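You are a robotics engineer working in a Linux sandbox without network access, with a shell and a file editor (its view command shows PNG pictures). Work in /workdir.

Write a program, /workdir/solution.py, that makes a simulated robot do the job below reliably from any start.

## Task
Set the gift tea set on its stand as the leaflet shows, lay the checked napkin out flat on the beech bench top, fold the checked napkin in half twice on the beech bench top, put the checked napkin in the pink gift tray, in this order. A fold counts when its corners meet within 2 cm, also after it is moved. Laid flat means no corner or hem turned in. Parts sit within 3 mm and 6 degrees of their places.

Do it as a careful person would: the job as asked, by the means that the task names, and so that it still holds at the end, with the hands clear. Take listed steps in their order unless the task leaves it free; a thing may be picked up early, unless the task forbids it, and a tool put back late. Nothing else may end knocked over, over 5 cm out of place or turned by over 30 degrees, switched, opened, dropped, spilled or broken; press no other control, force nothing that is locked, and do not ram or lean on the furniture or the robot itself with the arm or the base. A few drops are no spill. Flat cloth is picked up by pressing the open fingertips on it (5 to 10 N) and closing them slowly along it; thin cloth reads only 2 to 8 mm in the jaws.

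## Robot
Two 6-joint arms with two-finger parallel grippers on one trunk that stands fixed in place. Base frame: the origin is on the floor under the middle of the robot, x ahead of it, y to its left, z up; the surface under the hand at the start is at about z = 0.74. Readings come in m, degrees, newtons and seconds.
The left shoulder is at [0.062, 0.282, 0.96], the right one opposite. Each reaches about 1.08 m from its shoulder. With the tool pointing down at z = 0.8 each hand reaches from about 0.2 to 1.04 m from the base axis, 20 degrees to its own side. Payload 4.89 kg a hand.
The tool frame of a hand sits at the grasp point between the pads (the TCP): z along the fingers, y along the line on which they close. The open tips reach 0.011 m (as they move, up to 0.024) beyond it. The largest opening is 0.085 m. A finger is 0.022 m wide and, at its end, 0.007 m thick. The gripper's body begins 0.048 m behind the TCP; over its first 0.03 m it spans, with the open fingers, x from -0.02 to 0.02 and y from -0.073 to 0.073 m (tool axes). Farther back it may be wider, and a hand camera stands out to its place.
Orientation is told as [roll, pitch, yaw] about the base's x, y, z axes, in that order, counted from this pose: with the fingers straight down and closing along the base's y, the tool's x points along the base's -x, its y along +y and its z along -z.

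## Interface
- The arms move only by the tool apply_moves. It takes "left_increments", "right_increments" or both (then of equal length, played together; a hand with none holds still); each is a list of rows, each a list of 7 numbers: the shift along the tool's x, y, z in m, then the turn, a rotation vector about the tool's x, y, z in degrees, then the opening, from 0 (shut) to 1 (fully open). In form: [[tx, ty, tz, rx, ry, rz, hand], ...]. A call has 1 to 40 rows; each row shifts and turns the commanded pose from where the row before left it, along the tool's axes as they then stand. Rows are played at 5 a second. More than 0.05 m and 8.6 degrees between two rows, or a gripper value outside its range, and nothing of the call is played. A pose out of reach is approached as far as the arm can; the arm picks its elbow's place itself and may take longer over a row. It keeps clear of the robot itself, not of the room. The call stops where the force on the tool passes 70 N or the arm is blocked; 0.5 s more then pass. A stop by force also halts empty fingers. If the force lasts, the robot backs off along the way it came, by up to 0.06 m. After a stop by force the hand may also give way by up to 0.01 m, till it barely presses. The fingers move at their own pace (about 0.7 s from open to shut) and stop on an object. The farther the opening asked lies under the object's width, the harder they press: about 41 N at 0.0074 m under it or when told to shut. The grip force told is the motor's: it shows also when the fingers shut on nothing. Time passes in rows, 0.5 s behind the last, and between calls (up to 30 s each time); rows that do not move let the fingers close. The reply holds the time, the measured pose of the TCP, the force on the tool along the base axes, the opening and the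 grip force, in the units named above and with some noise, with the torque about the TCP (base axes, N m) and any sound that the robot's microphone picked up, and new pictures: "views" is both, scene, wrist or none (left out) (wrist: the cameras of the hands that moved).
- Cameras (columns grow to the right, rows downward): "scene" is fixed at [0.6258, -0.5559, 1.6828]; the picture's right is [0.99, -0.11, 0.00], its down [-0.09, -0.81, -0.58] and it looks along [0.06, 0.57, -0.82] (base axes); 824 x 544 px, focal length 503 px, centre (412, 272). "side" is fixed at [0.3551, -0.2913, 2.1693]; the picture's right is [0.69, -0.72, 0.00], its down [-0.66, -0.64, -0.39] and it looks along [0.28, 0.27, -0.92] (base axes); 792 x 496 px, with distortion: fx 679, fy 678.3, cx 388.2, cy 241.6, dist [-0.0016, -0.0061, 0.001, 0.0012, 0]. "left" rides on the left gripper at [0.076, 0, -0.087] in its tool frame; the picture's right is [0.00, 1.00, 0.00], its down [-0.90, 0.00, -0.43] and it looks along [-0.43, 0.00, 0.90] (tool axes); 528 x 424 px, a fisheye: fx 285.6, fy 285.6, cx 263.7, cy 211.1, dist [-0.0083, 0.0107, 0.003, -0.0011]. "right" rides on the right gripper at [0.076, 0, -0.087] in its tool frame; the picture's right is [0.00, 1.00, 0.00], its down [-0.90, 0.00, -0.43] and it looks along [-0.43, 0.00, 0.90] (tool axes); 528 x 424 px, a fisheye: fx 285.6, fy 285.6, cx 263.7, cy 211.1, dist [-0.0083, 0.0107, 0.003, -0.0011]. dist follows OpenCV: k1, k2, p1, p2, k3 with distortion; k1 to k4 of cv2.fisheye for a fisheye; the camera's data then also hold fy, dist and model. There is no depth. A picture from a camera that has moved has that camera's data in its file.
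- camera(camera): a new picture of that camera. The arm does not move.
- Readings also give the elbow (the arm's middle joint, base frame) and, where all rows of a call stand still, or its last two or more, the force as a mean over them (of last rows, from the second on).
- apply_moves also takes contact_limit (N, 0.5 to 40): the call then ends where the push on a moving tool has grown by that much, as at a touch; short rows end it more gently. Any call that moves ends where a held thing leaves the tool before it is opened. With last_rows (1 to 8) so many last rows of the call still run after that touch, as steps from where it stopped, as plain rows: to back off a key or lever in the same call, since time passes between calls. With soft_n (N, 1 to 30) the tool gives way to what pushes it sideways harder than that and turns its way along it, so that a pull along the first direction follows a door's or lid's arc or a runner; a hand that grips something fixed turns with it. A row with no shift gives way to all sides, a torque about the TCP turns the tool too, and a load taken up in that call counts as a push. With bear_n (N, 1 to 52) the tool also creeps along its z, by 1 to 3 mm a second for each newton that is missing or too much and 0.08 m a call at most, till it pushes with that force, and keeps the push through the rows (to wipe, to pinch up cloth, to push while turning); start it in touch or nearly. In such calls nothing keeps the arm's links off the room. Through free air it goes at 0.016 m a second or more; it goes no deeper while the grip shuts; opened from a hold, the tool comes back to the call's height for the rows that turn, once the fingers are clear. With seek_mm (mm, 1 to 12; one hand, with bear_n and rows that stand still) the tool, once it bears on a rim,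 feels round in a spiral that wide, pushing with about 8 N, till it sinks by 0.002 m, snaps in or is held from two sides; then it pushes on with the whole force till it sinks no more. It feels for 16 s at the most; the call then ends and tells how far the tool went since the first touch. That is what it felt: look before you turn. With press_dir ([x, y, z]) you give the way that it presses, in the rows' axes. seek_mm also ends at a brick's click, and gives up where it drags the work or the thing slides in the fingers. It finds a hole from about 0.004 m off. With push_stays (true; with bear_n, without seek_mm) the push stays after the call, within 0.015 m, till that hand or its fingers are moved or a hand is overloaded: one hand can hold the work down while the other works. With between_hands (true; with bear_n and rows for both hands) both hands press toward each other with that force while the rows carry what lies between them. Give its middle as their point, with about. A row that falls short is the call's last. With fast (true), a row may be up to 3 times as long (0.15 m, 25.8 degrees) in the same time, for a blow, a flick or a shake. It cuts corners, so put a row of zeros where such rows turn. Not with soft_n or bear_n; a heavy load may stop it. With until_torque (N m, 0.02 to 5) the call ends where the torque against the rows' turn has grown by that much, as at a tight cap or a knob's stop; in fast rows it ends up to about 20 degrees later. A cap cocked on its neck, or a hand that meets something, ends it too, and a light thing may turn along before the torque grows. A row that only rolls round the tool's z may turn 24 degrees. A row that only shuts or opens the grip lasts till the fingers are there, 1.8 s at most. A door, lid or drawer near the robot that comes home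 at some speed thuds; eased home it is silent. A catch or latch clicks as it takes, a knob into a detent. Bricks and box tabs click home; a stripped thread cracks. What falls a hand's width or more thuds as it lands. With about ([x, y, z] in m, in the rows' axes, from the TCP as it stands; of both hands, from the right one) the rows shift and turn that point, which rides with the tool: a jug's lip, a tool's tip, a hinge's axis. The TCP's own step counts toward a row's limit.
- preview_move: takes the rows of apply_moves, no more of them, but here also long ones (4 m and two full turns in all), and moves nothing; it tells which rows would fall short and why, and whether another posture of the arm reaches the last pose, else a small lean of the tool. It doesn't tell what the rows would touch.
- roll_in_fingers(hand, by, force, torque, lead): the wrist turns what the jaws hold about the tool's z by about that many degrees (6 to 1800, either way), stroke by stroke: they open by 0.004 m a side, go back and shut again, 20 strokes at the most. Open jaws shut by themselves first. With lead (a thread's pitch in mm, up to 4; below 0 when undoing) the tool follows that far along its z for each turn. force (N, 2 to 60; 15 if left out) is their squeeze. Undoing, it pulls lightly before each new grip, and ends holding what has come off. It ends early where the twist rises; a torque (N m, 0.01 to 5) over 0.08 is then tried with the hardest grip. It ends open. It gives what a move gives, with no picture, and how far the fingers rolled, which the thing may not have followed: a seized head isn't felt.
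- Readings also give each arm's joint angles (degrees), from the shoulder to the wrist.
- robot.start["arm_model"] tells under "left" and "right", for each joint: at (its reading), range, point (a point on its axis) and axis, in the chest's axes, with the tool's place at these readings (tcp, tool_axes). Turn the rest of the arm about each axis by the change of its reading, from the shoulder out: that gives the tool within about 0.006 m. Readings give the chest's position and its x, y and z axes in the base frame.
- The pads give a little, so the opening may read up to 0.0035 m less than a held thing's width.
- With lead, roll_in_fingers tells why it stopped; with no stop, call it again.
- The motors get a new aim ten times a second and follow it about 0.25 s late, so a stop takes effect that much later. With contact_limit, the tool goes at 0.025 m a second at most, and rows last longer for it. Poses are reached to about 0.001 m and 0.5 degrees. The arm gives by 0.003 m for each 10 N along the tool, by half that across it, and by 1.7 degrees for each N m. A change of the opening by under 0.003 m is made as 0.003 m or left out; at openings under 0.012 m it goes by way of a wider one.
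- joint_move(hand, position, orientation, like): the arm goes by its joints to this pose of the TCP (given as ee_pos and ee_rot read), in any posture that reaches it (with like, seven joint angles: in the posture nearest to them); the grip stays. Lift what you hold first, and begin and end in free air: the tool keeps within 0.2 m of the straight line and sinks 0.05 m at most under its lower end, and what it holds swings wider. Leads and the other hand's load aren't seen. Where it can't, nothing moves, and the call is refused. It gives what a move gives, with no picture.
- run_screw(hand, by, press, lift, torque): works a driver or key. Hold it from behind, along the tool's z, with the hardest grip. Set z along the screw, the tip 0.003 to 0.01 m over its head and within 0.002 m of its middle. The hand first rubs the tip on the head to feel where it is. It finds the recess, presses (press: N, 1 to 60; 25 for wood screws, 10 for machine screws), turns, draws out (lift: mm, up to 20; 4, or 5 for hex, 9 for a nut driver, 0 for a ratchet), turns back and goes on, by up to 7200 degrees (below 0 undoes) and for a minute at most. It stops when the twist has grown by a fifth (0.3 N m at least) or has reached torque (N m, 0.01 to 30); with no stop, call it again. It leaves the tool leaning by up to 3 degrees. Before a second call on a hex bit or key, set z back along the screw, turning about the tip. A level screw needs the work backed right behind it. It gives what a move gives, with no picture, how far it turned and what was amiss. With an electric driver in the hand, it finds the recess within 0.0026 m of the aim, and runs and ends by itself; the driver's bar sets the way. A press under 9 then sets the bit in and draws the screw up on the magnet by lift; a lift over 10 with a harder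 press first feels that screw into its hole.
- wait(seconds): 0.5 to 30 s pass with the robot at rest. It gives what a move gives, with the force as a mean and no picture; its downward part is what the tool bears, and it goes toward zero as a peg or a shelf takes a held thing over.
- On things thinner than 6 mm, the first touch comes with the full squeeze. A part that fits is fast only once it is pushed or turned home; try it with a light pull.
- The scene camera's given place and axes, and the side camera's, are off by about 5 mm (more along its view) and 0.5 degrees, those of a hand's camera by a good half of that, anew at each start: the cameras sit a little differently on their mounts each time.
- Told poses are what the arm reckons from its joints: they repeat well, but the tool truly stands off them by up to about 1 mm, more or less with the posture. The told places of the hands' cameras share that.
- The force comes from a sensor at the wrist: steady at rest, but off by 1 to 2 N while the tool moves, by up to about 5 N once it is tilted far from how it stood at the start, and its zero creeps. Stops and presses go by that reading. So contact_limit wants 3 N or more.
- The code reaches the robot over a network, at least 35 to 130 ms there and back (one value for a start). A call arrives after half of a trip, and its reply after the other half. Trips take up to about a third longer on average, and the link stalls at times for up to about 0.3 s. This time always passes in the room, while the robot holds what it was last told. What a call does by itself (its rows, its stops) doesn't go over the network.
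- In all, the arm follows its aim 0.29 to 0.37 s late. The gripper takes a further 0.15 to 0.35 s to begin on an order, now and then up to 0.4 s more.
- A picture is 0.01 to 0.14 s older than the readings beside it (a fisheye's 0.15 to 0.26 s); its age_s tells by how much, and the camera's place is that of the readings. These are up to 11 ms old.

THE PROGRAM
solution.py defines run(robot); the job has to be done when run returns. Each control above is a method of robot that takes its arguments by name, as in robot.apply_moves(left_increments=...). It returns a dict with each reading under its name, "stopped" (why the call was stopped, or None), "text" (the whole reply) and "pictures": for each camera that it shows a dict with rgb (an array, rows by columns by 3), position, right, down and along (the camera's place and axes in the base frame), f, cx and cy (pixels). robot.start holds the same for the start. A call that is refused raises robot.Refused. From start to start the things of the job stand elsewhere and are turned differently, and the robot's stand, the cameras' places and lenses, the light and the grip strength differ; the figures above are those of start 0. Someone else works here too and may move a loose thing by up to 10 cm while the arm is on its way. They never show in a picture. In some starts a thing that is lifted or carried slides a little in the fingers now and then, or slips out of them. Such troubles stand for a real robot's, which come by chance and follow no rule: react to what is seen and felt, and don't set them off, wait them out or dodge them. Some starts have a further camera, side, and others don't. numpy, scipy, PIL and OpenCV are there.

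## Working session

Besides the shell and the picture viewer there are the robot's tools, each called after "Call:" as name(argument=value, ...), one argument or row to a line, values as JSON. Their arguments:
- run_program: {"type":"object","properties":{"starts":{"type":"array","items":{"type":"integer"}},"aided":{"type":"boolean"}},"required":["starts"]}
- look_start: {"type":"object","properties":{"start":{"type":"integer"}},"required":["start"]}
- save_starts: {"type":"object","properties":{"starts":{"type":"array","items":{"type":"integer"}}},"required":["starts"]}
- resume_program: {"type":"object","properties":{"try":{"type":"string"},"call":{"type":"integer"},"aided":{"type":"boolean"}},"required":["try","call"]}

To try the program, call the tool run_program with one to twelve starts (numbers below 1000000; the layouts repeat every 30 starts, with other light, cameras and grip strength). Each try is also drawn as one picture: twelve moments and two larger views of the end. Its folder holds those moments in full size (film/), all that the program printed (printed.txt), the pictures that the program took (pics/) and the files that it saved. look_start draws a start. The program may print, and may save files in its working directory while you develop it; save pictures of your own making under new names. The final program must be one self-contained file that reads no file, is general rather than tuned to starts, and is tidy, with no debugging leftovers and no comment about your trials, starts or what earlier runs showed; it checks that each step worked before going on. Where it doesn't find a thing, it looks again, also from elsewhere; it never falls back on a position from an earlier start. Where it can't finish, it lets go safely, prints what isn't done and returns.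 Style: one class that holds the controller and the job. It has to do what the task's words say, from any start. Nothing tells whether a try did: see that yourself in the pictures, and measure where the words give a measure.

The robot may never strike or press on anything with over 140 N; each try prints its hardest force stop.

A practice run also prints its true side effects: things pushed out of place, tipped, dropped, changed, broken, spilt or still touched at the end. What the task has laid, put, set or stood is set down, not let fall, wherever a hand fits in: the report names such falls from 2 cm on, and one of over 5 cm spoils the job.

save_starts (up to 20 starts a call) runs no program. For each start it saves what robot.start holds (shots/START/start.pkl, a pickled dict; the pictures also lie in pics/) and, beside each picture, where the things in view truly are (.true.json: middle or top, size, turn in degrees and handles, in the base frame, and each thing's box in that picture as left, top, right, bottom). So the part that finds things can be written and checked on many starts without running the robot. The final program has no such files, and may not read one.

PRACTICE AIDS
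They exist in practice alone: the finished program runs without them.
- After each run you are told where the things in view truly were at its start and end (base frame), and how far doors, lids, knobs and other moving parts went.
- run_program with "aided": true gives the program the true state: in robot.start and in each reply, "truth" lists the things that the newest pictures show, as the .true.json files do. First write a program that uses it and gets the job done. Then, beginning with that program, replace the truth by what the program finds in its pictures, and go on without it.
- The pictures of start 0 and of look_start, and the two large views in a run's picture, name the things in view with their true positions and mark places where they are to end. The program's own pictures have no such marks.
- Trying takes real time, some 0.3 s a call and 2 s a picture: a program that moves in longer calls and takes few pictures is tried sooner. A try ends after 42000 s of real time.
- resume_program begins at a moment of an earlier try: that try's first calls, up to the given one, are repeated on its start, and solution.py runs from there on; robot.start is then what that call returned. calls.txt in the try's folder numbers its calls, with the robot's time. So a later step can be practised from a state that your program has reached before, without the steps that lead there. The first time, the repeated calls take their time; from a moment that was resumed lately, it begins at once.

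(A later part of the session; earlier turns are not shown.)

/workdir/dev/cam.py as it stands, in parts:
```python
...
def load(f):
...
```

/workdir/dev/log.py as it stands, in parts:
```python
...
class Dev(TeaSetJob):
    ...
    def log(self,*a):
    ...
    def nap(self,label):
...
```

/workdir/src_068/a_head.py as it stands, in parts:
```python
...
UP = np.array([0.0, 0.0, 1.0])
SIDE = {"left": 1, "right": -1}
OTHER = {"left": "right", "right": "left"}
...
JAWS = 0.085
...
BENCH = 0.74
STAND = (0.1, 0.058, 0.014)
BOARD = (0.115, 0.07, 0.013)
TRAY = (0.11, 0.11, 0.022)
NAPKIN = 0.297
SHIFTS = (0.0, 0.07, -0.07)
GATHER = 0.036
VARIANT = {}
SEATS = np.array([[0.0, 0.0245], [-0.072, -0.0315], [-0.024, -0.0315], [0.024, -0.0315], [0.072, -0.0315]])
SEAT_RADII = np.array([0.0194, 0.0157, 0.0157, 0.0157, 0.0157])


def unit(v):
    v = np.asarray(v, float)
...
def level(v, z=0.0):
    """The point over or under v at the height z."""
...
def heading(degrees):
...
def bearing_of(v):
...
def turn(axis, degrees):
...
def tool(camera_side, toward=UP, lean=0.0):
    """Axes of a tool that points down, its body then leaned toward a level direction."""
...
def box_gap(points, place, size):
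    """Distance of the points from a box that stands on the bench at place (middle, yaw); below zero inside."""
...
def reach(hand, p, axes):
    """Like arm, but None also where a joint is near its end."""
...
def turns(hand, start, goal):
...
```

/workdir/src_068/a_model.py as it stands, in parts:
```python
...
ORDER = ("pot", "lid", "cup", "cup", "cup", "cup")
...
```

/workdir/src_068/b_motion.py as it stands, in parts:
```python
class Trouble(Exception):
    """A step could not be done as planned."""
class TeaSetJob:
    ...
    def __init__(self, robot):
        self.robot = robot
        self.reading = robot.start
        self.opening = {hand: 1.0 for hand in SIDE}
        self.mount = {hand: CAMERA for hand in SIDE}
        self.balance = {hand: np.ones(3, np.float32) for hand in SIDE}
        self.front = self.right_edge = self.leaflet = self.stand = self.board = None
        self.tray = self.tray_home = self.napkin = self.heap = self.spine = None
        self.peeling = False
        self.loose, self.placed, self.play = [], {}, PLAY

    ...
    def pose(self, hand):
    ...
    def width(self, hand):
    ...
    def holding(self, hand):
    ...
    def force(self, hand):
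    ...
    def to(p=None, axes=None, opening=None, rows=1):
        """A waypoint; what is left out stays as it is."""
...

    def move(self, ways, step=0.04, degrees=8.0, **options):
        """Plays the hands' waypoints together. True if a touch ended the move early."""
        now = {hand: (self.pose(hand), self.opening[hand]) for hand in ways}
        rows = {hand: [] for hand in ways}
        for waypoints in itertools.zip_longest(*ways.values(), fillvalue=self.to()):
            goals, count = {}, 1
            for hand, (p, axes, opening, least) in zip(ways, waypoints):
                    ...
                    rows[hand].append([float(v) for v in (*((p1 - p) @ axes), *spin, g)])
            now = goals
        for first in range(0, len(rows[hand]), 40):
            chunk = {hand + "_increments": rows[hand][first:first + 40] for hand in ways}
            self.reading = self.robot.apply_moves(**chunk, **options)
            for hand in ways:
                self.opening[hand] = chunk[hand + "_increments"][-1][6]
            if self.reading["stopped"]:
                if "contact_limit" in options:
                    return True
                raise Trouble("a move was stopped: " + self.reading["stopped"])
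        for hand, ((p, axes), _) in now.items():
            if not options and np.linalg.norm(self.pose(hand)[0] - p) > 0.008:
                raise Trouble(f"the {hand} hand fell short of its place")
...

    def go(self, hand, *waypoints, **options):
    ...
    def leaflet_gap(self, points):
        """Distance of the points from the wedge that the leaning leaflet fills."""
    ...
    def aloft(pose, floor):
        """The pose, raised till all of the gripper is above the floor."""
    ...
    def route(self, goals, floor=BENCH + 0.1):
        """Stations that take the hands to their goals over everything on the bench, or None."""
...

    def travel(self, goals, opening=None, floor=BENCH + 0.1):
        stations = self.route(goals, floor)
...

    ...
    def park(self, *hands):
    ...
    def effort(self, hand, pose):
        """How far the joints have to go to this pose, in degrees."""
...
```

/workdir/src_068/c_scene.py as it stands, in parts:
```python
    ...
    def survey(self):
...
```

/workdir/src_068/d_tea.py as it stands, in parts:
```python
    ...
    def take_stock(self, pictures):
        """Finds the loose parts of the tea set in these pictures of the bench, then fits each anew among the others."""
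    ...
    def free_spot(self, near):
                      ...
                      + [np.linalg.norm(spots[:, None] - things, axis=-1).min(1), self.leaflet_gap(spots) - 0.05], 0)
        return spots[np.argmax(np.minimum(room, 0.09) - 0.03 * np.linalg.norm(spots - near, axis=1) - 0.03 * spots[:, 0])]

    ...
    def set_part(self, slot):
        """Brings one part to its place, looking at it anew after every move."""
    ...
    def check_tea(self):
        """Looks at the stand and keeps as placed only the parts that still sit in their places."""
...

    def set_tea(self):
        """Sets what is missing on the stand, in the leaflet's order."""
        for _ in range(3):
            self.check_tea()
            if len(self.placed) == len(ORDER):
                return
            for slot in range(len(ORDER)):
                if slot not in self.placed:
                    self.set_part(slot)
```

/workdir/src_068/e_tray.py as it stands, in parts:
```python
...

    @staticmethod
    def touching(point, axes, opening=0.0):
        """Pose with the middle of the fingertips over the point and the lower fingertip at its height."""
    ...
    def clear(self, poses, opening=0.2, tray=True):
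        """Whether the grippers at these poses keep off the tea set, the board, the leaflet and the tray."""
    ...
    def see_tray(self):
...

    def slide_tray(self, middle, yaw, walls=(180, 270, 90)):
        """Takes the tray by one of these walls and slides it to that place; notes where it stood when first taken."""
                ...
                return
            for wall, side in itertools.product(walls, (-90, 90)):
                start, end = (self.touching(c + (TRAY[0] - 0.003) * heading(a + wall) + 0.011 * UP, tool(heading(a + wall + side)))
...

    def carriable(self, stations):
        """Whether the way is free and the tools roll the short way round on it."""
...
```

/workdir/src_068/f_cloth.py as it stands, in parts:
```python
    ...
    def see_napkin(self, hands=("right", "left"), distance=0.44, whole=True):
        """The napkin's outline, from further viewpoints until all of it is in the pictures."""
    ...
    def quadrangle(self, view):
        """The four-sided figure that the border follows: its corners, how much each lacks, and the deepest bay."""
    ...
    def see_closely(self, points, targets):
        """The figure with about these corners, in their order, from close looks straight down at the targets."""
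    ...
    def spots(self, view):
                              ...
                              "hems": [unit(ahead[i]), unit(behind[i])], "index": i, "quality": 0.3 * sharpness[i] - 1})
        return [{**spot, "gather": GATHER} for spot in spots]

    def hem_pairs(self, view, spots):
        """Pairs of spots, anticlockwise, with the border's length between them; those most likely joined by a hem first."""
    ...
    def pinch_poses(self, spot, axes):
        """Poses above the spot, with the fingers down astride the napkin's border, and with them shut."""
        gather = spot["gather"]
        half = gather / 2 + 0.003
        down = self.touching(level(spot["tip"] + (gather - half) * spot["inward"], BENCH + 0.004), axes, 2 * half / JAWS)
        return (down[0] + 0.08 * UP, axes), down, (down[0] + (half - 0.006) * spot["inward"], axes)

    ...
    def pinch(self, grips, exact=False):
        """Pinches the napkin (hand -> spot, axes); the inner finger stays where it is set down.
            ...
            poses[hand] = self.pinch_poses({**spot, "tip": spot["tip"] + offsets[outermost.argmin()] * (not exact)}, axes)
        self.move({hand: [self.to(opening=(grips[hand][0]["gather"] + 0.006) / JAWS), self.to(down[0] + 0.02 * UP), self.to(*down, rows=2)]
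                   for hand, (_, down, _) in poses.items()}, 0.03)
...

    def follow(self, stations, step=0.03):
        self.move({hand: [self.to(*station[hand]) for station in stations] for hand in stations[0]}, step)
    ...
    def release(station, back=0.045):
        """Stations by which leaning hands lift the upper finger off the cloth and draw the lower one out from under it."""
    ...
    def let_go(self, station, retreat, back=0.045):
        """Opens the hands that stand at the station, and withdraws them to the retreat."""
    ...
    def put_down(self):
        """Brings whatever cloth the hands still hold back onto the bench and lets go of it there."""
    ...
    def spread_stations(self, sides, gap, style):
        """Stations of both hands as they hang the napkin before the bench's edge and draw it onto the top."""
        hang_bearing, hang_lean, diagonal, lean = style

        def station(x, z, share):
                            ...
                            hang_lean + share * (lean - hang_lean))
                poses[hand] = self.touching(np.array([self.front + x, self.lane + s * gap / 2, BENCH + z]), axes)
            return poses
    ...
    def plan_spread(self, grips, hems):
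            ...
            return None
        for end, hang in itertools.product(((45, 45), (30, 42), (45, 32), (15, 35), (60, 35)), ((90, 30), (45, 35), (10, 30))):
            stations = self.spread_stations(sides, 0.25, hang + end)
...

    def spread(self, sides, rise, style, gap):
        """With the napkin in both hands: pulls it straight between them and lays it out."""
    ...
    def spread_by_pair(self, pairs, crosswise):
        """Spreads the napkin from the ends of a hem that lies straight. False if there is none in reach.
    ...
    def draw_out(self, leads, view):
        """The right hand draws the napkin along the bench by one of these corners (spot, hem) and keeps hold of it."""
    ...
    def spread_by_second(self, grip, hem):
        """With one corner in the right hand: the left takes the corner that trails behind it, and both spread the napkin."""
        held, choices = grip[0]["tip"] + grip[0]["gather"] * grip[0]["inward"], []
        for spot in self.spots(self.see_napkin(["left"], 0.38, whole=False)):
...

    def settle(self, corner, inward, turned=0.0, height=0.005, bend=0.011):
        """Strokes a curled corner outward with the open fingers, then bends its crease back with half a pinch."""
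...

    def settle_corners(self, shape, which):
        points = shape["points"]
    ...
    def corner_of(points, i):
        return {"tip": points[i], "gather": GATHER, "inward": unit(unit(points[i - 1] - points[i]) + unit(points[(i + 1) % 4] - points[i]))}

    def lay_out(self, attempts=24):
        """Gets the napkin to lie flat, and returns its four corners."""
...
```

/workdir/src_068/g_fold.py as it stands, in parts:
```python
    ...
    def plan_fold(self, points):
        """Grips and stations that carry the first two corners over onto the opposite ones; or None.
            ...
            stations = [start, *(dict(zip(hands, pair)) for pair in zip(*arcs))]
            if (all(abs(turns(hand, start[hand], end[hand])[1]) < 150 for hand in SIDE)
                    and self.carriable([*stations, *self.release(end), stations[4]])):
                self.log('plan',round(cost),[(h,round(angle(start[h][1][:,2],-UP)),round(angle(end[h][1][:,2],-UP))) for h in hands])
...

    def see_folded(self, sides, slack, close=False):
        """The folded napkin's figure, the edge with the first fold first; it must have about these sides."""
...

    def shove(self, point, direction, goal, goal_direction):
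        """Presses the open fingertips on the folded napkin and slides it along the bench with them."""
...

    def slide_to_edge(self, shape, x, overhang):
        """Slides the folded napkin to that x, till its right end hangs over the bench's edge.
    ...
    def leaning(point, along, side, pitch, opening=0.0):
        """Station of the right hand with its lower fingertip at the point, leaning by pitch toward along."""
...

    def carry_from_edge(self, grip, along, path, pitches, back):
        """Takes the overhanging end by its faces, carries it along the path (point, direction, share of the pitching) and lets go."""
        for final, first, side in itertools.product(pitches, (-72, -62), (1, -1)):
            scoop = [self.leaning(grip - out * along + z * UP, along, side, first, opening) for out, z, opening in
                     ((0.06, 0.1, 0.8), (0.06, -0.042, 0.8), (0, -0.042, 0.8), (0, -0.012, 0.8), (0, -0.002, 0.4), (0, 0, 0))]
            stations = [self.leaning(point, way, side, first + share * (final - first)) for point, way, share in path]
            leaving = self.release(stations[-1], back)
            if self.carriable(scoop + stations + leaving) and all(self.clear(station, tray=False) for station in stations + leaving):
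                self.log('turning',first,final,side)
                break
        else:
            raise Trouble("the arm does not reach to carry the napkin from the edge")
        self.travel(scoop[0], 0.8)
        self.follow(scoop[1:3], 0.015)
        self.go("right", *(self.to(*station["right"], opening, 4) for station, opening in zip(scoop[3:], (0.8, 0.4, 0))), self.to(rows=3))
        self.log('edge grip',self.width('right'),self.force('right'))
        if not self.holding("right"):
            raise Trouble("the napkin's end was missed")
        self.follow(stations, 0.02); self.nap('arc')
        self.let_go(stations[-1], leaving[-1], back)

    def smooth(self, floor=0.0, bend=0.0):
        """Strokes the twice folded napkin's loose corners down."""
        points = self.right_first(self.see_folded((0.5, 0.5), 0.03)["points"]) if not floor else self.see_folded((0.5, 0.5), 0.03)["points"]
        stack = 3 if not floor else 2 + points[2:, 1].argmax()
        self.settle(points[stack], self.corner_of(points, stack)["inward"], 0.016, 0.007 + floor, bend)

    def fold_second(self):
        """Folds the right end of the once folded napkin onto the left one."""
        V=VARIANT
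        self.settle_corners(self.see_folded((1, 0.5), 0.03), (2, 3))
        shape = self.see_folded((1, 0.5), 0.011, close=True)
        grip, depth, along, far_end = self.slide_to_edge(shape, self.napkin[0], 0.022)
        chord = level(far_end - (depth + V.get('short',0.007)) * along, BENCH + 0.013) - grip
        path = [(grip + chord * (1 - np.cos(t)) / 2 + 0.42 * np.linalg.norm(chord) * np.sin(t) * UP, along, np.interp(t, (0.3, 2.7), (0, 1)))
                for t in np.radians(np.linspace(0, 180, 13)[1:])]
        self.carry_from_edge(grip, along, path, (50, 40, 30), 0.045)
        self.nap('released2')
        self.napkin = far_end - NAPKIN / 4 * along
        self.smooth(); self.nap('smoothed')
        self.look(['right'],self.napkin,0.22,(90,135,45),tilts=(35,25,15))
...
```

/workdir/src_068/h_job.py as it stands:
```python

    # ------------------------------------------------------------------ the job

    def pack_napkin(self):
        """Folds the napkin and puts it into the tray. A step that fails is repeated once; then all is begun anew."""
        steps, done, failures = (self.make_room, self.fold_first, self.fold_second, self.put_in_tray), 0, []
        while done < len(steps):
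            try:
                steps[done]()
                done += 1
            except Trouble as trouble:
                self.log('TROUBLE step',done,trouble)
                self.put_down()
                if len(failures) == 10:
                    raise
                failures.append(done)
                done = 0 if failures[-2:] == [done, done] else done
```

```bash
cd /workdir && python3 - <<'EOF'
import re
def sub(f,a,b,n=1):
    s=open(f).read(); assert s.count(a)>=1,(f,a); assert n!=1 or s.count(a)==1,(f,a,s.count(a)); open(f,'w').write(s.replace(a,b))
f='src/b_motion.py'
sub(f,'''    def move(self, ways, step=0.04, degrees=8.0, **options):
        """Plays the hands' waypoints together. True if a touch ended the move early."""
''','''    def rows_for(self, ways, step, degrees):
        """The rows that play the hands' waypoints together, and the places at which they end."""
''')
sub(f,'''            now = goals
        for first in range(0, len(rows[hand]), 40):
''','''            now = goals
        return rows, {hand: now[hand][0][0] for hand in ways}

    def move(self, ways, step=0.04, degrees=8.0, **options):
        """Plays the hands' waypoints together. True if a touch ended the move early."""
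        rows, ends = self.rows_for(ways, step, degrees)
        for first in range(0, max(map(len, rows.values())), 40):
''')
sub(f,'''        for hand, ((p, axes), _) in now.items():
            if not options''','''        for hand, p in ends.items():
            if not options''')
sub(f,'''    def travel(self, goals, opening=None''','''    def rehearse(self, stations):
        """False if the robot itself foresees that it would fall short of one of these stations."""
        way = self.route(stations[0])
        if way:
            rows, _ = self.rows_for({hand: [self.to(*station[hand]) for station in way + stations] for hand in way[0]}, 1.0, 100)
            with contextlib.suppress(self.robot.Refused):
                text = self.robot.preview_move(**{hand + "_increments": rows[hand] for hand in rows})["text"]
                self.log('preview',len(way),len(stations),[len(r) for r in rows.values()],text[:330])
                return "fall short" not in text
        self.log('no preview',bool(way))
        return True

    def travel(self, goals, opening=None''')

f='src/e_tray.py'
s=open(f).read()
a=s.index('    def slide_tray'); b=s.index('    def carriable')
s=s[:a]+'''    def tray_way(self, goal, cloth):
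        """A place on the way to the goal that keeps the tray off these points of the cloth and off the leaflet."""
        rim = TRAY[0] * np.array([heading(a) / np.abs(heading(a)).max() for a in range(0, 360, 9)])
        start, end = (np.array([*middle[:2], yaw]) for middle, yaw in (self.tray, goal))

        def cost(via):
            total = 0.0
            for a, b in ((start, via), (via, end)):
                places = [(level(place, BENCH), place[2]) for place in np.linspace(a, b, 12)]
                gaps = [(box_gap(cloth, place, TRAY).min(initial=1.0), self.leaflet_gap(place[0] + rim @ turn(UP, -place[1])).min()) for place in places]
                total += np.linalg.norm((b - a) * [1, 1, 0.001]) * (1 + np.mean(np.maximum(0, 0.025 - np.array(gaps)) ** 2) / 0.002 ** 2)
            return total

        shifts = itertools.product(np.arange(-0.1, 0.11, 0.02), np.arange(-0.08, 0.09, 0.02), (0, -15, 15, -30, 30))
        via = min(((start + end) / 2 + shift for shift in shifts), key=cost)
        return level(via, BENCH), via[2]

    def slide_tray(self, goal, cloth=np.zeros((0, 3))):
        """Takes the tray by a wall and slides it past the cloth to the goal; notes where it stood when first taken."""
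        for _ in range(5):
            self.see_tray()
            if np.linalg.norm(self.tray[0] - goal[0]) < 0.012 and abs(goal[1] - self.tray[1]) < 6:
                return
            places = self.tray, self.tray_way(goal, cloth), goal
            for wall, side in itertools.product((180, 90, 270, 0), (-90, 90)):
                poses = [self.touching(middle + (TRAY[0] - 0.003) * heading(yaw + wall) + 0.011 * UP, tool(heading(yaw + wall + side)))
                         for middle, yaw in places]
                stations = [{"right": pose} for pose in (self.aloft(poses[0], BENCH + 0.05), *poses)]
                if self.carriable(stations) and all(self.clear(station, 0.4, tray=False) for station in stations) and self.rehearse(stations):
                    self.log('tray way',wall,side,places)
                    break
            else:
                raise Trouble("the tray is out of reach")
            self.travel(stations[0], 0.4)
            if not self.go("right", self.to(*poses[0]), step=0.005, contact_limit=4):
                self.go("right", self.to(opening=0.1, rows=4), self.to(opening=0.02), self.to(rows=3))
                self.log('tray grip',self.width('right'),self.reading['right_gripper_force'])
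                if self.reading["right_gripper_force"] > 3:
                    self.tray_home, self.tray = self.tray_home or self.tray, goal
                    with contextlib.suppress(Trouble):
                        self.go("right", *(self.to(*pose) for pose in poses[1:]), step=0.015, degrees=4)
                self.go("right", self.to(opening=0.25), self.to(rows=3))
            self.go("right", self.to(self.pose("right")[0] + 0.04 * UP), step=0.02)
        raise Trouble("the tray could not be moved to its place")

'''+s[b:]
open(f,'w').write(s)
EOF
grep -n "tray grip" runs/068_start*/log.txt | awk '{print $5,$6}' | sort | uniq -c | sort -rn | head -8
python3 - <<'EOF'
import glob,re,pickle,numpy as np
# how well the tray arrives
for d in sorted(glob.glob('/workdir/runs/068_start*')):
    S=pickle.load(open(d+'/states.pkl','rb')); last=None; o=[]
    for k in sorted(S):
        st=pickle.loads(S[k]); t=st['tray']
        if t is None: continue
        v=(round(t[0][0]*1000),round(t[0][1]*1000),round(t[1]))
        if v!=last: o.append(v); last=v
    print(d[-7:],o[:10])
EOF
```

```text
      2 0.0041 34.1
      2 0.0041 26.4
      2 0.004 36.1
      2 0.004 20.6
      1 0.0093 24.8
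      1 0.0041 34.5
      1 0.0041 27.0
      1 0.0041 26.1
_start1 [(633, -306, 32), (1005, -346, 0), (1006, -347, 0), (780, -331, 0), (781, -330, 0), (782, -331, 0), (633, -306, 32), (635, -306, 32)]
start11 [(622, -190, -31), (623, -190, -31), (1002, -244, 0), (777, -229, 0), (778, -228, 0), (776, -229, 0), (623, -190, -31), (624, -190, -31)]
start14 [(538, -223, 0), (539, -224, 1), (900, -244, 0), (899, -241, 0), (901, -244, 0), (675, -229, 0), (676, -225, 0), (674, -227, 0), (675, -227, 0), (539, -224, 1)]
start16 [(460, -137, -23), (458, -136, -23), (855, -244, 0), (855, -241, 0), (856, -243, 0), (855, -243, 0), (630, -229, 0), (629, -225, 0), (630, -228, 0), (458, -136, -23)]
start19 [(482, -388, 8), (482, -385, 8), (852, -397, 0), (851, -395, 0), (852, -395, 0), (627, -382, 0), (626, -381, 0), (627, -381, 0), (482, -385, 8), (482, -386, 9)]
start20 [(560, -320, 3), (561, -320, 3), (906, -346, 0), (906, -343, 1), (907, -343, 0), (681, -331, 0), (683, -333, 0), (685, -332, 0), (684, -332, 0), (561, -320, 3)]
start25 [(587, -107, -8), (589, -107, -8), (951, -196, 0), (951, -196, 1), (952, -196, 0), (726, -181, 0), (728, -180, 0), (727, -180, 0), (589, -107, -8), (590, -106, -8)]
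start27 [(432, -291, 6), (428, -291, 6), (855, -343, 0), (854, -343, 0), (854, -342, 0), (630, -328, 0), (631, -328, 0), (635, -329, 0), (855, -343, 0), (859, -341, 1)]
_start3 [(533, -185, 24), (534, -186, 24), (903, -292, 0), (905, -292, 0), (903, -297, 0), (678, -277, 0), (680, -274, 0), (676, -275, 0), (534, -186, 24), (536, -181, 24)]
_start4 [(561, -120, -11), (562, -120, -11), (954, -244, 0), (954, -246, 0), (956, -246, 0), (729, -229, 0), (728, -229, 0), (729, -229, 0), (730, -229, 0), (562, -120, -11)]
_start6 [(484, -243, 13), (485, -244, 13), (906, -292, 0), (908, -292, 0), (681, -277, 0), (683, -278, 0), (683, -277, -1), (683, -278, -1), (485, -244, 13), (487, -242, 13)]
_start9 [(520, -307, 8), (521, -307, 8), (903, -391, 0), (903, -390, 0), (903, -393, 0), (678, -376, 0), (678, -375, 0), (676, -376, 0), (678, -377, 0), (521, -307, 8)]
```

```bash
cd /workdir && python3 - <<'EOF'
def sub(f,a,b,n=1):
    s=open(f).read(); assert s.count(a)>=1,(f,a); assert n!=1 or s.count(a)==1,(f,a,s.count(a)); open(f,'w').write(s.replace(a,b))
def cut(f,a,b,new):
    s=open(f).read(); i=s.index(a); k=s.index(b,i) if b else len(s); open(f,'w').write(s[:i]+new+s[k:])
f='src/a_head.py'
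sub(f,'VARIANT = {}\n','')
sub(f,'''NAPKIN = 0.297
SHIFTS = (0.0, 0.07, -0.07)
GATHER = 0.036
SEATS = np.array([[0.0, 0.0245], [-0.072, -0.0315], [-0.024, -0.0315], [0.024, -0.0315], [0.072, -0.0315]])
SEAT_RADII = np.array([0.0194, 0.0157, 0.0157, 0.0157, 0.0157])
''','''NAPKIN = 0.297
SEATS = np.array([[0.0, 0.0245], [-0.072, -0.0315], [-0.024, -0.0315], [0.024, -0.0315], [0.072, -0.0315]])
SEAT_RADII = np.array([0.0194, 0.0157, 0.0157, 0.0157, 0.0157])

# Sideways shifts for looking again, the length of cloth that a pinch gathers, and the seconds after which to give up.
SHIFTS = (0.0, 0.07, -0.07)
GATHER = 0.036
TIME_LIMIT = 5000
''')
f='src/b_motion.py'
sub(f,'''        self.tray = self.tray_home = self.napkin = self.heap = self.spine = None
        self.peeling = False
''','''        self.tray = self.tray_home = self.napkin = self.heap = self.lane = self.spine = self.length = None
        self.peeling, self.leniency = False, 0.0
''')
f='src/e_tray.py'
sub(f,'def slide_tray(self, goal, cloth=np.zeros((0, 3))):\n        """Takes the tray by a wall and','def slide_tray(self, goal, cloth, walls=(180, 90, 270, 0)):\n        """Takes the tray by one of these walls and')
sub(f,'itertools.product((180, 90, 270, 0), (-90, 90))','itertools.product(walls, (-90, 90))')
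sub(f,'self.travel(stations[0], 0.4)','self.travel(stations[0], 0.32)')

f='src/f_cloth.py'
cut(f,'        self.move({hand: [self.to(opening=(grips[hand][0]["gather"]','    def follow','''        self.move({hand: [self.to(opening=(GATHER + 0.006) / JAWS), self.to(down[0] + 0.02 * UP), self.to(*down, rows=2)]
                   for hand, (_, down, _) in poses.items()}, 0.03)
        self.gather({hand: shut[0] - down[0] for hand, (_, down, shut) in poses.items()}, 7)

    def gather(self, shifts, force):
        """Presses the open fingertips on the cloth, shuts them slowly as the hands shift, and lifts a little."""
        self.move({hand: [self.to(rows=4), self.to(self.pose(hand)[0] + shift, opening=0.12, rows=4), self.to(opening=0)]
                   for hand, shift in shifts.items()}, bear_n=force)
        self.move({hand: [self.to(self.pose(hand)[0] + 0.015 * UP, rows=2)] for hand in shifts})
        self.log('pinched',{h:self.width(h) for h in shifts})
        if not all(self.holding(hand) for hand in shifts):
            raise Trouble("a pinch came up empty")

    def fetch(self, view):
        """Pinches the napkin well inside its border, wherever it lies, and brings it to the free strip of the bench."""
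        points = view["inner"][::40]
        room = np.minimum(np.linalg.norm(points[:, None] - view["border"][::4], axis=-1).min(1),
                          np.abs(box_gap(points - UP / 2, self.tray, TRAY)))
        for point, lean, hand, bearing in itertools.product(points[np.argsort(0.1 * points[:, 0] - room)[:60:10]], (0, 20, 35), SIDE, (180, 0)):
            above, down = (self.touching(level(point, BENCH + z), tool(heading(bearing), heading(180), lean), 0.5) for z in (0.05, 0.0))
            if self.carriable([{hand: above}, {hand: down}]) and self.clear({hand: down}, 0.5, tray=False):
                self.log('fetch',point,lean,hand,bearing)
                self.park(OTHER[hand])
                self.travel({hand: above}, 0.5)
                self.go(hand, self.to(*down), step=0.004, contact_limit=3)
                self.gather({hand: np.zeros(3)}, 5)
                self.go(hand, self.to(level(self.pose(hand)[0] - [0.1, 0, 0], BENCH + 0.2)), step=0.03)
                return self.put_down()
        raise Trouble("the napkin is out of reach")

''')
sub(f,'''        gather = spot["gather"]
        half = gather / 2 + 0.003
        down = self.touching(level(spot["tip"] + (gather - half) * spot["inward"]''','''        half = GATHER / 2 + 0.003
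        down = self.touching(level(spot["tip"] + (GATHER - half) * spot["inward"]''')
sub(f,'return [{**spot, "gather": GATHER} for spot in spots]','return spots')
sub(f,'grip[0]["gather"] * grip[0]["inward"]','GATHER * grip[0]["inward"]')
sub(f,'"tip": points[i], "gather": GATHER, ','"tip": points[i], ')
sub(f,'hang_bearing, hang_lean, diagonal, lean = style','hang_bearing, hang_lean, diagonal, lean, beyond = style')
sub(f,'np.array([self.front + x, self.lane + s * gap / 2, BENCH + z])','np.array([self.front + x + share * beyond, self.lane + s * gap / 2, BENCH + z])')
cut(f,'        for end, hang in itertools.product(((45, 45)','    def spread(','''        ends, hangs = ((45, 45), (30, 42), (45, 32), (15, 35), (60, 35)), ((90, 30), (45, 35), (10, 30))
        for end, beyond, hang in itertools.product(ends, (np.clip(0.435 - self.front, 0, 0.05), 0), hangs):
            stations = self.spread_stations(sides, 0.25, (*hang, *end, beyond))
            way = rise[1:] + stations + self.release(stations[-1]) + stations[4:5]
            if self.clear(stations[-1]) and self.carriable(way) and self.rehearse(rise[:1] + way):
                return sides, rise, (*hang, *end, beyond), gap
        return None

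''')
cut(f,'    def settle(self','    def settle_corners','''    def settle(self, corner, inward, turned, height=0.005, bend=0.011):
        """Strokes a curled corner outward with the open fingers, then bends its crease back with half a pinch."""
        opening, ways = 0.034 / JAWS, []
        for hand, side, lean in itertools.product(SIDE, (1, -1), (0, 20, -20)):
            axes = tool(side * np.cross(UP, inward), np.cross(UP, inward), lean)
            poses = [self.touching(level(corner + (0.017 + d) * inward, BENCH + z), axes, opening)
                     for d, z in ((0.03 + 2 * turned, 0.04), (0.03 + 2 * turned, height), (0.01, height))]
            if all(reach(hand, *pose) for pose in poses) and self.clear({hand: poses[2]}, opening):
                ways.append((self.effort(hand, poses[0]) + 5 * abs(lean), hand, poses))
        if not ways:
            raise Trouble("a corner of the napkin is out of reach")
        _, hand, poses = min(ways, key=lambda way: way[0])
        self.travel({hand: poses[0]}, opening, BENCH + 0.05)
        self.go(hand, self.to(*poses[1], rows=3), self.to(*poses[2]), step=0.008)
        self.go(hand, self.to(rows=5), self.to(self.pose(hand)[0] + bend / 2 * inward, opening=opening - bend / JAWS, rows=2),
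                self.to(rows=3), bear_n=7)
        self.go(hand, self.to(self.pose(hand)[0] + 0.04 * UP, rows=4))

''')
cut(f,'    def lay_out',None,'''    def flatten(self, shape, slack):
        """Strokes the corners of the spread napkin out. Returns them once none is turned in; None if one stays so."""
        far = shape["points"][:, 0] > shape["points"][:, 0].mean()
        curled = far | (shape["lack"] > 0.014)
        for stroke in range(4):
            self.settle_corners(shape, np.flatnonzero(curled))
            worst, shape = shape["lack"].max(), self.see_closely(shape["points"], shape["points"])
            if not self.spread_out(shape, slack + 0.003):
                break
            curled = shape["lack"] > np.where(far, 0.0145, 0.0115) + slack / 2 - 0.001 * (stroke == 0)
            self.log('close',shape['points'],shape['lack'],shape['sides']); self.nap('close')
            if not curled.any():
                return shape["points"]
            if stroke and shape["lack"].max() > max(0.018, worst - 0.003):
                break
        return None

    @staticmethod
    def spread_out(shape, slack):
        """Whether this figure is that of the whole napkin, give or take its corners."""
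        return (shape and shape["bay"].max() < 0.008 + slack and np.abs(shape["sides"] - NAPKIN).max() < 0.011 + slack
                and shape["lack"].max() < 0.042)

    def open_up(self, view, stalled):
        """Spreads the napkin once, from the likeliest ends of a hem; the longer it has not opened further, the more freely."""
        spots, crumpled = self.spots(view), view["area"] < 0.06
        self.peeling = crumpled and stalled % 2 == 1
        pairs = self.hem_pairs(view, spots)
        likely = [pair for pair in pairs if not crumpled or pair[0] > 0.1 + 0.5 * stalled]
        if not self.spread_by_pair(likely, crumpled or stalled % 2 == 0):
            leads = [min((a, a["hems"][0]), (b, b["hems"][1]), key=lambda lead: lead[0]["tip"][1]) for rank, a, b, _ in pairs[:3] if rank > -0.3]
            leads += [(spot, hem) for spot in spots for hem in spot["hems"]]
            self.spread_by_second(*self.draw_out(leads[stalled % 4:], view))

    def lay_out(self):
        """Gets the napkin to lie flat, and returns its four corners."""
        stalled, troubles, best = 0, 0, 0.0
        for attempt in range(40):
            if troubles > 8 or self.reading["time_s"] > TIME_LIMIT:
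                break
            try:
                view, slack, self.peeling = self.see_napkin(), min(0.0006 * attempt, 0.008), False
                shape = self.quadrangle(view)
                self.log('area',round(view['area']/0.09,3),shape and (shape['lack'],round(shape['bay'][0],4),shape['sides']))
                if self.spread_out(shape, slack):
                    points = self.flatten(shape, slack)
                    if points is not None:
                        return points
                    view = self.see_napkin()
                if troubles % 4 == 3 or box_gap(view["middle"], self.tray, TRAY) < 0.02:
                    self.fetch(view)
                    stalled, best = 0, 0.0
                else:
                    stalled, best = 0 if view["area"] > best else stalled + 1, max(best, 1.1 * view["area"])
                    self.open_up(view, stalled)
                troubles = 0
            except (Trouble, ValueError) as trouble:
                self.log('TROUBLE',repr(trouble))
                troubles += 1
                self.put_down()
        raise TimeoutError("the napkin could not be laid flat")

    def make_room(self):
        """Chooses the strip of bench for the napkin and slides the tray out of it."""
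        ends = [place[0][1] - np.abs(turn(UP, place[1])[1, :2]) @ size[:2] for place, size in ((self.stand, STAND), (self.board, BOARD))]
        self.lane = min(ends[0] - 0.235, ends[1] - 0.22, 0.0)
        self.park("left")
        border = self.see_napkin()["border"][::10]
        self.slide_tray((np.array([self.front + 0.565, self.right_edge + 0.135, BENCH]), 0.0), border[box_gap(border, self.tray, TRAY) > 0])
''')

f='src/g_fold.py'
sub(f,'''            if (all(abs(turns(hand, start[hand], end[hand])[1]) < 150 for hand in SIDE)
                    and self.carriable([*stations, *self.release(end), stations[4]])):''','''            way = [*stations, *self.release(end), stations[4]]
            if all(abs(turns(hand, start[hand], end[hand])[1]) < 150 for hand in SIDE) and self.carriable(way) and self.rehearse(way):''')
cut(f,'    def see_folded','    def shove','''    def see_folded(self, sides, slacks, close=False):
        """The folded napkin's figure, the edge with the first fold first; its length and width must be about these."""
        shape = self.quadrangle(self.see_napkin())
        if shape:
            first = np.argmax((shape["points"] + np.roll(shape["points"], -1, 0)) @ self.spine)
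            points = np.roll(shape["points"], -first, 0)
            shape = self.see_closely(points, (points[:2] + points[:1:-1]) / 2) if close else {key: np.roll(shape[key], -first, 0) for key in shape}
        self.log('folded',shape and (shape['sides'],shape['lack'],np.round(shape['bay'],4)))
        if not shape or (np.abs(shape["sides"].reshape(2, 2) - sides) > np.add(slacks, self.leniency)).any():
            raise Trouble("the napkin's edges do not meet")
        return shape

    @staticmethod
    def right_first(shape):
        """Corners of the folded napkin in the order: right loose, right on the first fold, left on it, left loose."""
        points = shape["points"]
        return points[[2, 1, 0, 3] if points[1, 1] < points[0, 1] else [3, 0, 1, 2]]

    def fold_first(self):
        """Lays the napkin out and folds it in half, if possible toward the robot."""
        points = self.lay_out()
        self.log('flat',points); self.frame=None; self.nap('flat')
        for corners in sorted((np.roll(points, -edge, 0) for edge in range(4)), key=lambda c: (c[3] - c[0])[0])[::3]:
            plan = self.plan_fold(corners)
            if plan:
                break
        else:
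            self.open_up(self.see_napkin(), 0)
            raise Trouble("the arms do not reach for the first fold")
        grips, stations = plan
        self.pinch(grips, exact=True)
        self.follow(stations, 0.02)
        self.let_go(stations[-1], stations[4])
        self.nap('released')
        self.napkin, self.spine = (corners.mean(0) + corners[2:].mean(0)) / 2, unit(corners[0] - corners[3])
        self.settle_corners(self.see_folded((NAPKIN, NAPKIN / 2), 0.025), (2, 3))
        self.nap('settled')
        self.length = self.see_folded((NAPKIN, NAPKIN / 2 - 0.0025), (0.011, 0.006), close=True)["sides"][::2].mean()

''')
cut(f,'    def slide_to_edge','    @staticmethod\n    def leaning','''    def slide_to_edge(self, x, overhang):
        """Slides the folded napkin to that x, till its right end hangs over the bench's edge.

        Returns the point where that end is to be taken, the length beyond it, the way to the left end, and that end."""
        edge, length = self.right_edge - 0.011, self.length
        goal = np.array([x, edge + 0.065 - overhang, BENCH])
        self.park("left")
        for attempt in range(4):
            points = self.right_first(self.see_folded((length - 0.025, NAPKIN / 2), (0.04, 0.02), close=attempt > 0 and length > 0.2))
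            along = unit(points[2:].sum(0) - points[:2].sum(0))
            far_end = points[3] + 0.45 * (points[2] - points[3])
            on_bench = (far_end[1] - edge + 0.004) / along[1]
            self.log('depth',length-on_bench,length,along)
            self.frame=(points[3],unit(points[3]-points[0]),unit(points[2]-points[3])); self.nap('before' if length>0.2 else 'slid')
            if abs(length - on_bench + 0.005 - overhang) < 0.005 and abs(far_end[0] - x) < 0.03 and along[1] > 0.99:
                return level(far_end - on_bench * along, BENCH + 0.002), length - on_bench, along, far_end
            self.park("left")
            self.shove(points[2:].mean(0) - (length - 0.065) * along, along, goal, heading(90))
            self.napkin = goal + (length / 2 - 0.065) * heading(90)
        raise Trouble("the napkin could not be slid over the edge")

''')
cut(f,'    def carry_from_edge',None,'''    def carry_from_edge(self, grip, along, path, pitches, back):
        """Takes the overhanging end by its faces, turns it over on the path (way along, height, share of the turn) and lets go."""
        for final, first, side in itertools.product(pitches, (-72, -62), (1, -1)):
            scoop = [self.leaning(grip - out * along + z * UP, along, side, first, opening) for out, z, opening in
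                     ((0.06, 0.1, 0.8), (0.06, -0.042, 0.8), (0, -0.042, 0.8), (0, -0.012, 0.8), (0, -0.002, 0.4), (0, 0, 0))]
            stations = [self.leaning(grip + way * along + z * UP, along, side, first + share * (final - first)) for way, z, share in path]
            leaving = self.release(stations[-1], back)
            if (self.carriable(scoop + stations + leaving) and all(self.clear(station, tray=False) for station in stations + leaving)
                    and self.rehearse(scoop + stations + leaving)):
                self.log('turning',first,final,side)
                break
        else:
            raise Trouble("the arm does not reach to carry the napkin from the edge")
        self.travel(scoop[0], 0.8)
        self.follow(scoop[1:3], 0.015)
        self.go("right", *(self.to(*station["right"], opening, 4) for station, opening in zip(scoop[3:], (0.8, 0.4, 0))), self.to(rows=3))
        self.log('edge grip',self.width('right'),self.force('right'))
        if not self.holding("right"):
            raise Trouble("the napkin's end was missed")
        self.follow(stations, 0.02); self.nap('arc')
        self.let_go(stations[-1], leaving[-1], back)

    def fold_second(self):
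        """Folds the right end of the once folded napkin onto the left one, and strokes the loose corners down."""
        grip, depth, along, far_end = self.slide_to_edge(self.napkin[0], 0.022)
        chord = (far_end - grip) @ along - depth - 0.007
        path = [(chord * (1 - np.cos(t)) / 2, 0.011 * (1 - np.cos(t)) / 2 + 0.42 * chord * np.sin(t), np.interp(t, (0.3, 2.7), (0, 1)))
                for t in np.radians(np.linspace(0, 180, 13)[1:])]
        self.carry_from_edge(grip, along, path, (50, 40, 30), 0.045)
        self.nap('released2')
        self.napkin = far_end - NAPKIN / 4 * along
        points = self.right_first(self.see_folded(NAPKIN / 2, 0.03))
        self.settle(points[3], self.corner_of(points, 3)["inward"], 0.016, 0.007, 0.0)
        self.nap('smoothed')
        self.length = self.see_folded(NAPKIN / 2, 0.008)["sides"][::2].mean()

    def put_in_tray(self):
        """Takes the napkin by its second fold at the bench's edge and turns it over into the tray, slid up behind it."""
        x = self.front + 0.1
        grip, _, along, far_end = self.slide_to_edge(x, 0.027)
        cloth = np.linspace(grip, far_end, 8)[:, None] + np.outer(np.linspace(-0.085, 0.07, 8), np.cross(UP, along))
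        self.slide_tray((level(far_end + (TRAY[0] + 0.03) * along, BENCH) + 0.007 * np.cross(along, UP), bearing_of(along) - 90), cloth.reshape(-1, 3))
        grip, depth, along, _ = self.slide_to_edge(x, 0.027)
        if abs(np.cross(along, self.tray[0] - grip)[2]) > 0.025:
            raise Trouble("the tray does not stand behind the napkin")
        end = (self.tray[0] - grip) @ along + NAPKIN / 4 - depth
        path = [(0.01, 0.04, 0.1), (0.05, 0.08, 0.3), (0.12, 0.1, 0.55), (0.19, 0.095, 0.8), (0.25, 0.07, 1), (end - 0.015, 0.055, 1), (end, 0.016, 1)]
        self.carry_from_edge(grip, along, path, (43, 35, 25), 0.03)
        self.nap('loaded')
        self.napkin = self.tray[0]
        self.check_tray()

    def check_tray(self):
        """Makes sure that the napkin lies within the tray's walls and is still folded."""
        points = self.see_folded(NAPKIN / 2, 0.012)["points"]
        self.see_tray()
        self.log('in tray',(points - self.tray[0]) @ turn(UP, self.tray[1]))
        if np.abs((points - self.tray[0]) @ turn(UP, self.tray[1])).max() > TRAY[0]:
            raise Trouble("the napkin does not lie in the tray")
''')
open('src/h_job.py','w').write('''
    # ------------------------------------------------------------------ the job

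    def pack_napkin(self):
        """Folds the napkin and puts it into the tray. A step that fails is repeated once; then all is begun anew."""
        steps, done, failures = (self.make_room, self.fold_first, self.fold_second, self.put_in_tray), 0, []
        while done < len(steps):
            try:
                steps[done]()
                done += 1
            except (Trouble, ValueError) as trouble:
                self.log('TROUBLE step',done,repr(trouble))
                if len(failures) == 14 or self.reading["time_s"] > TIME_LIMIT:
                    raise
                self.put_down()
                failures.append(done)
                self.leniency = 0.0005 * len(failures)
                done = 0 if failures[-2:] == [done, done] else done

    def return_tray(self):
        """Slides the tray back to where it stood, if it was moved."""
        if self.tray_home:
            self.park("left")
            self.slide_tray(self.tray_home, np.zeros((0, 3)), (90, 0, 180, 270))

    def succeeds(self, step, otherwise):
        """Does a step. If it fails, lets go of what the hands hold and prints what is not done."""
        try:
            step()
            return True
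        except Exception as trouble:
            self.log(__import__('traceback').format_exc())
            print(f"Not done: {otherwise} ({trouble}).")
            self.put_down()
            return False

    def run(self):
        if self.succeeds(self.begin_tea, "the tea set is not on its stand, and the napkin is not folded"):
            self.tag='cloth'
            self.succeeds(self.pack_napkin, "the napkin is not folded and in the tray")
            self.succeeds(self.return_tray, "the tray is not back in its place")
            self.nap('end'); self.tag=''
            self.heap = self.heap[:0]
            self.succeeds(self.set_tea, "the tea set is no longer in place on its stand")
        self.succeeds(lambda: self.park(*SIDE), "the hands are not clear of the bench")
''')
f='src/d_tea.py'
cut(f,'    def set_tea',None,'''    def set_tea(self):
        """Sets what is missing on the stand, in the leaflet's order, till a look finds every part in its place."""
        for _ in range(4):
            self.check_tea()
            if len(self.placed) == len(ORDER):
                return
            for slot in range(len(ORDER)):
                if slot not in self.placed:
                    self.set_part(slot)
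        raise Trouble("the parts do not stay in their places")

    def begin_tea(self):
        self.take_stock(self.survey())
        self.set_tea()
''')
EOF
grep -n '"gather"\|VARIANT' src/*.py
```

```text
(no output)
```

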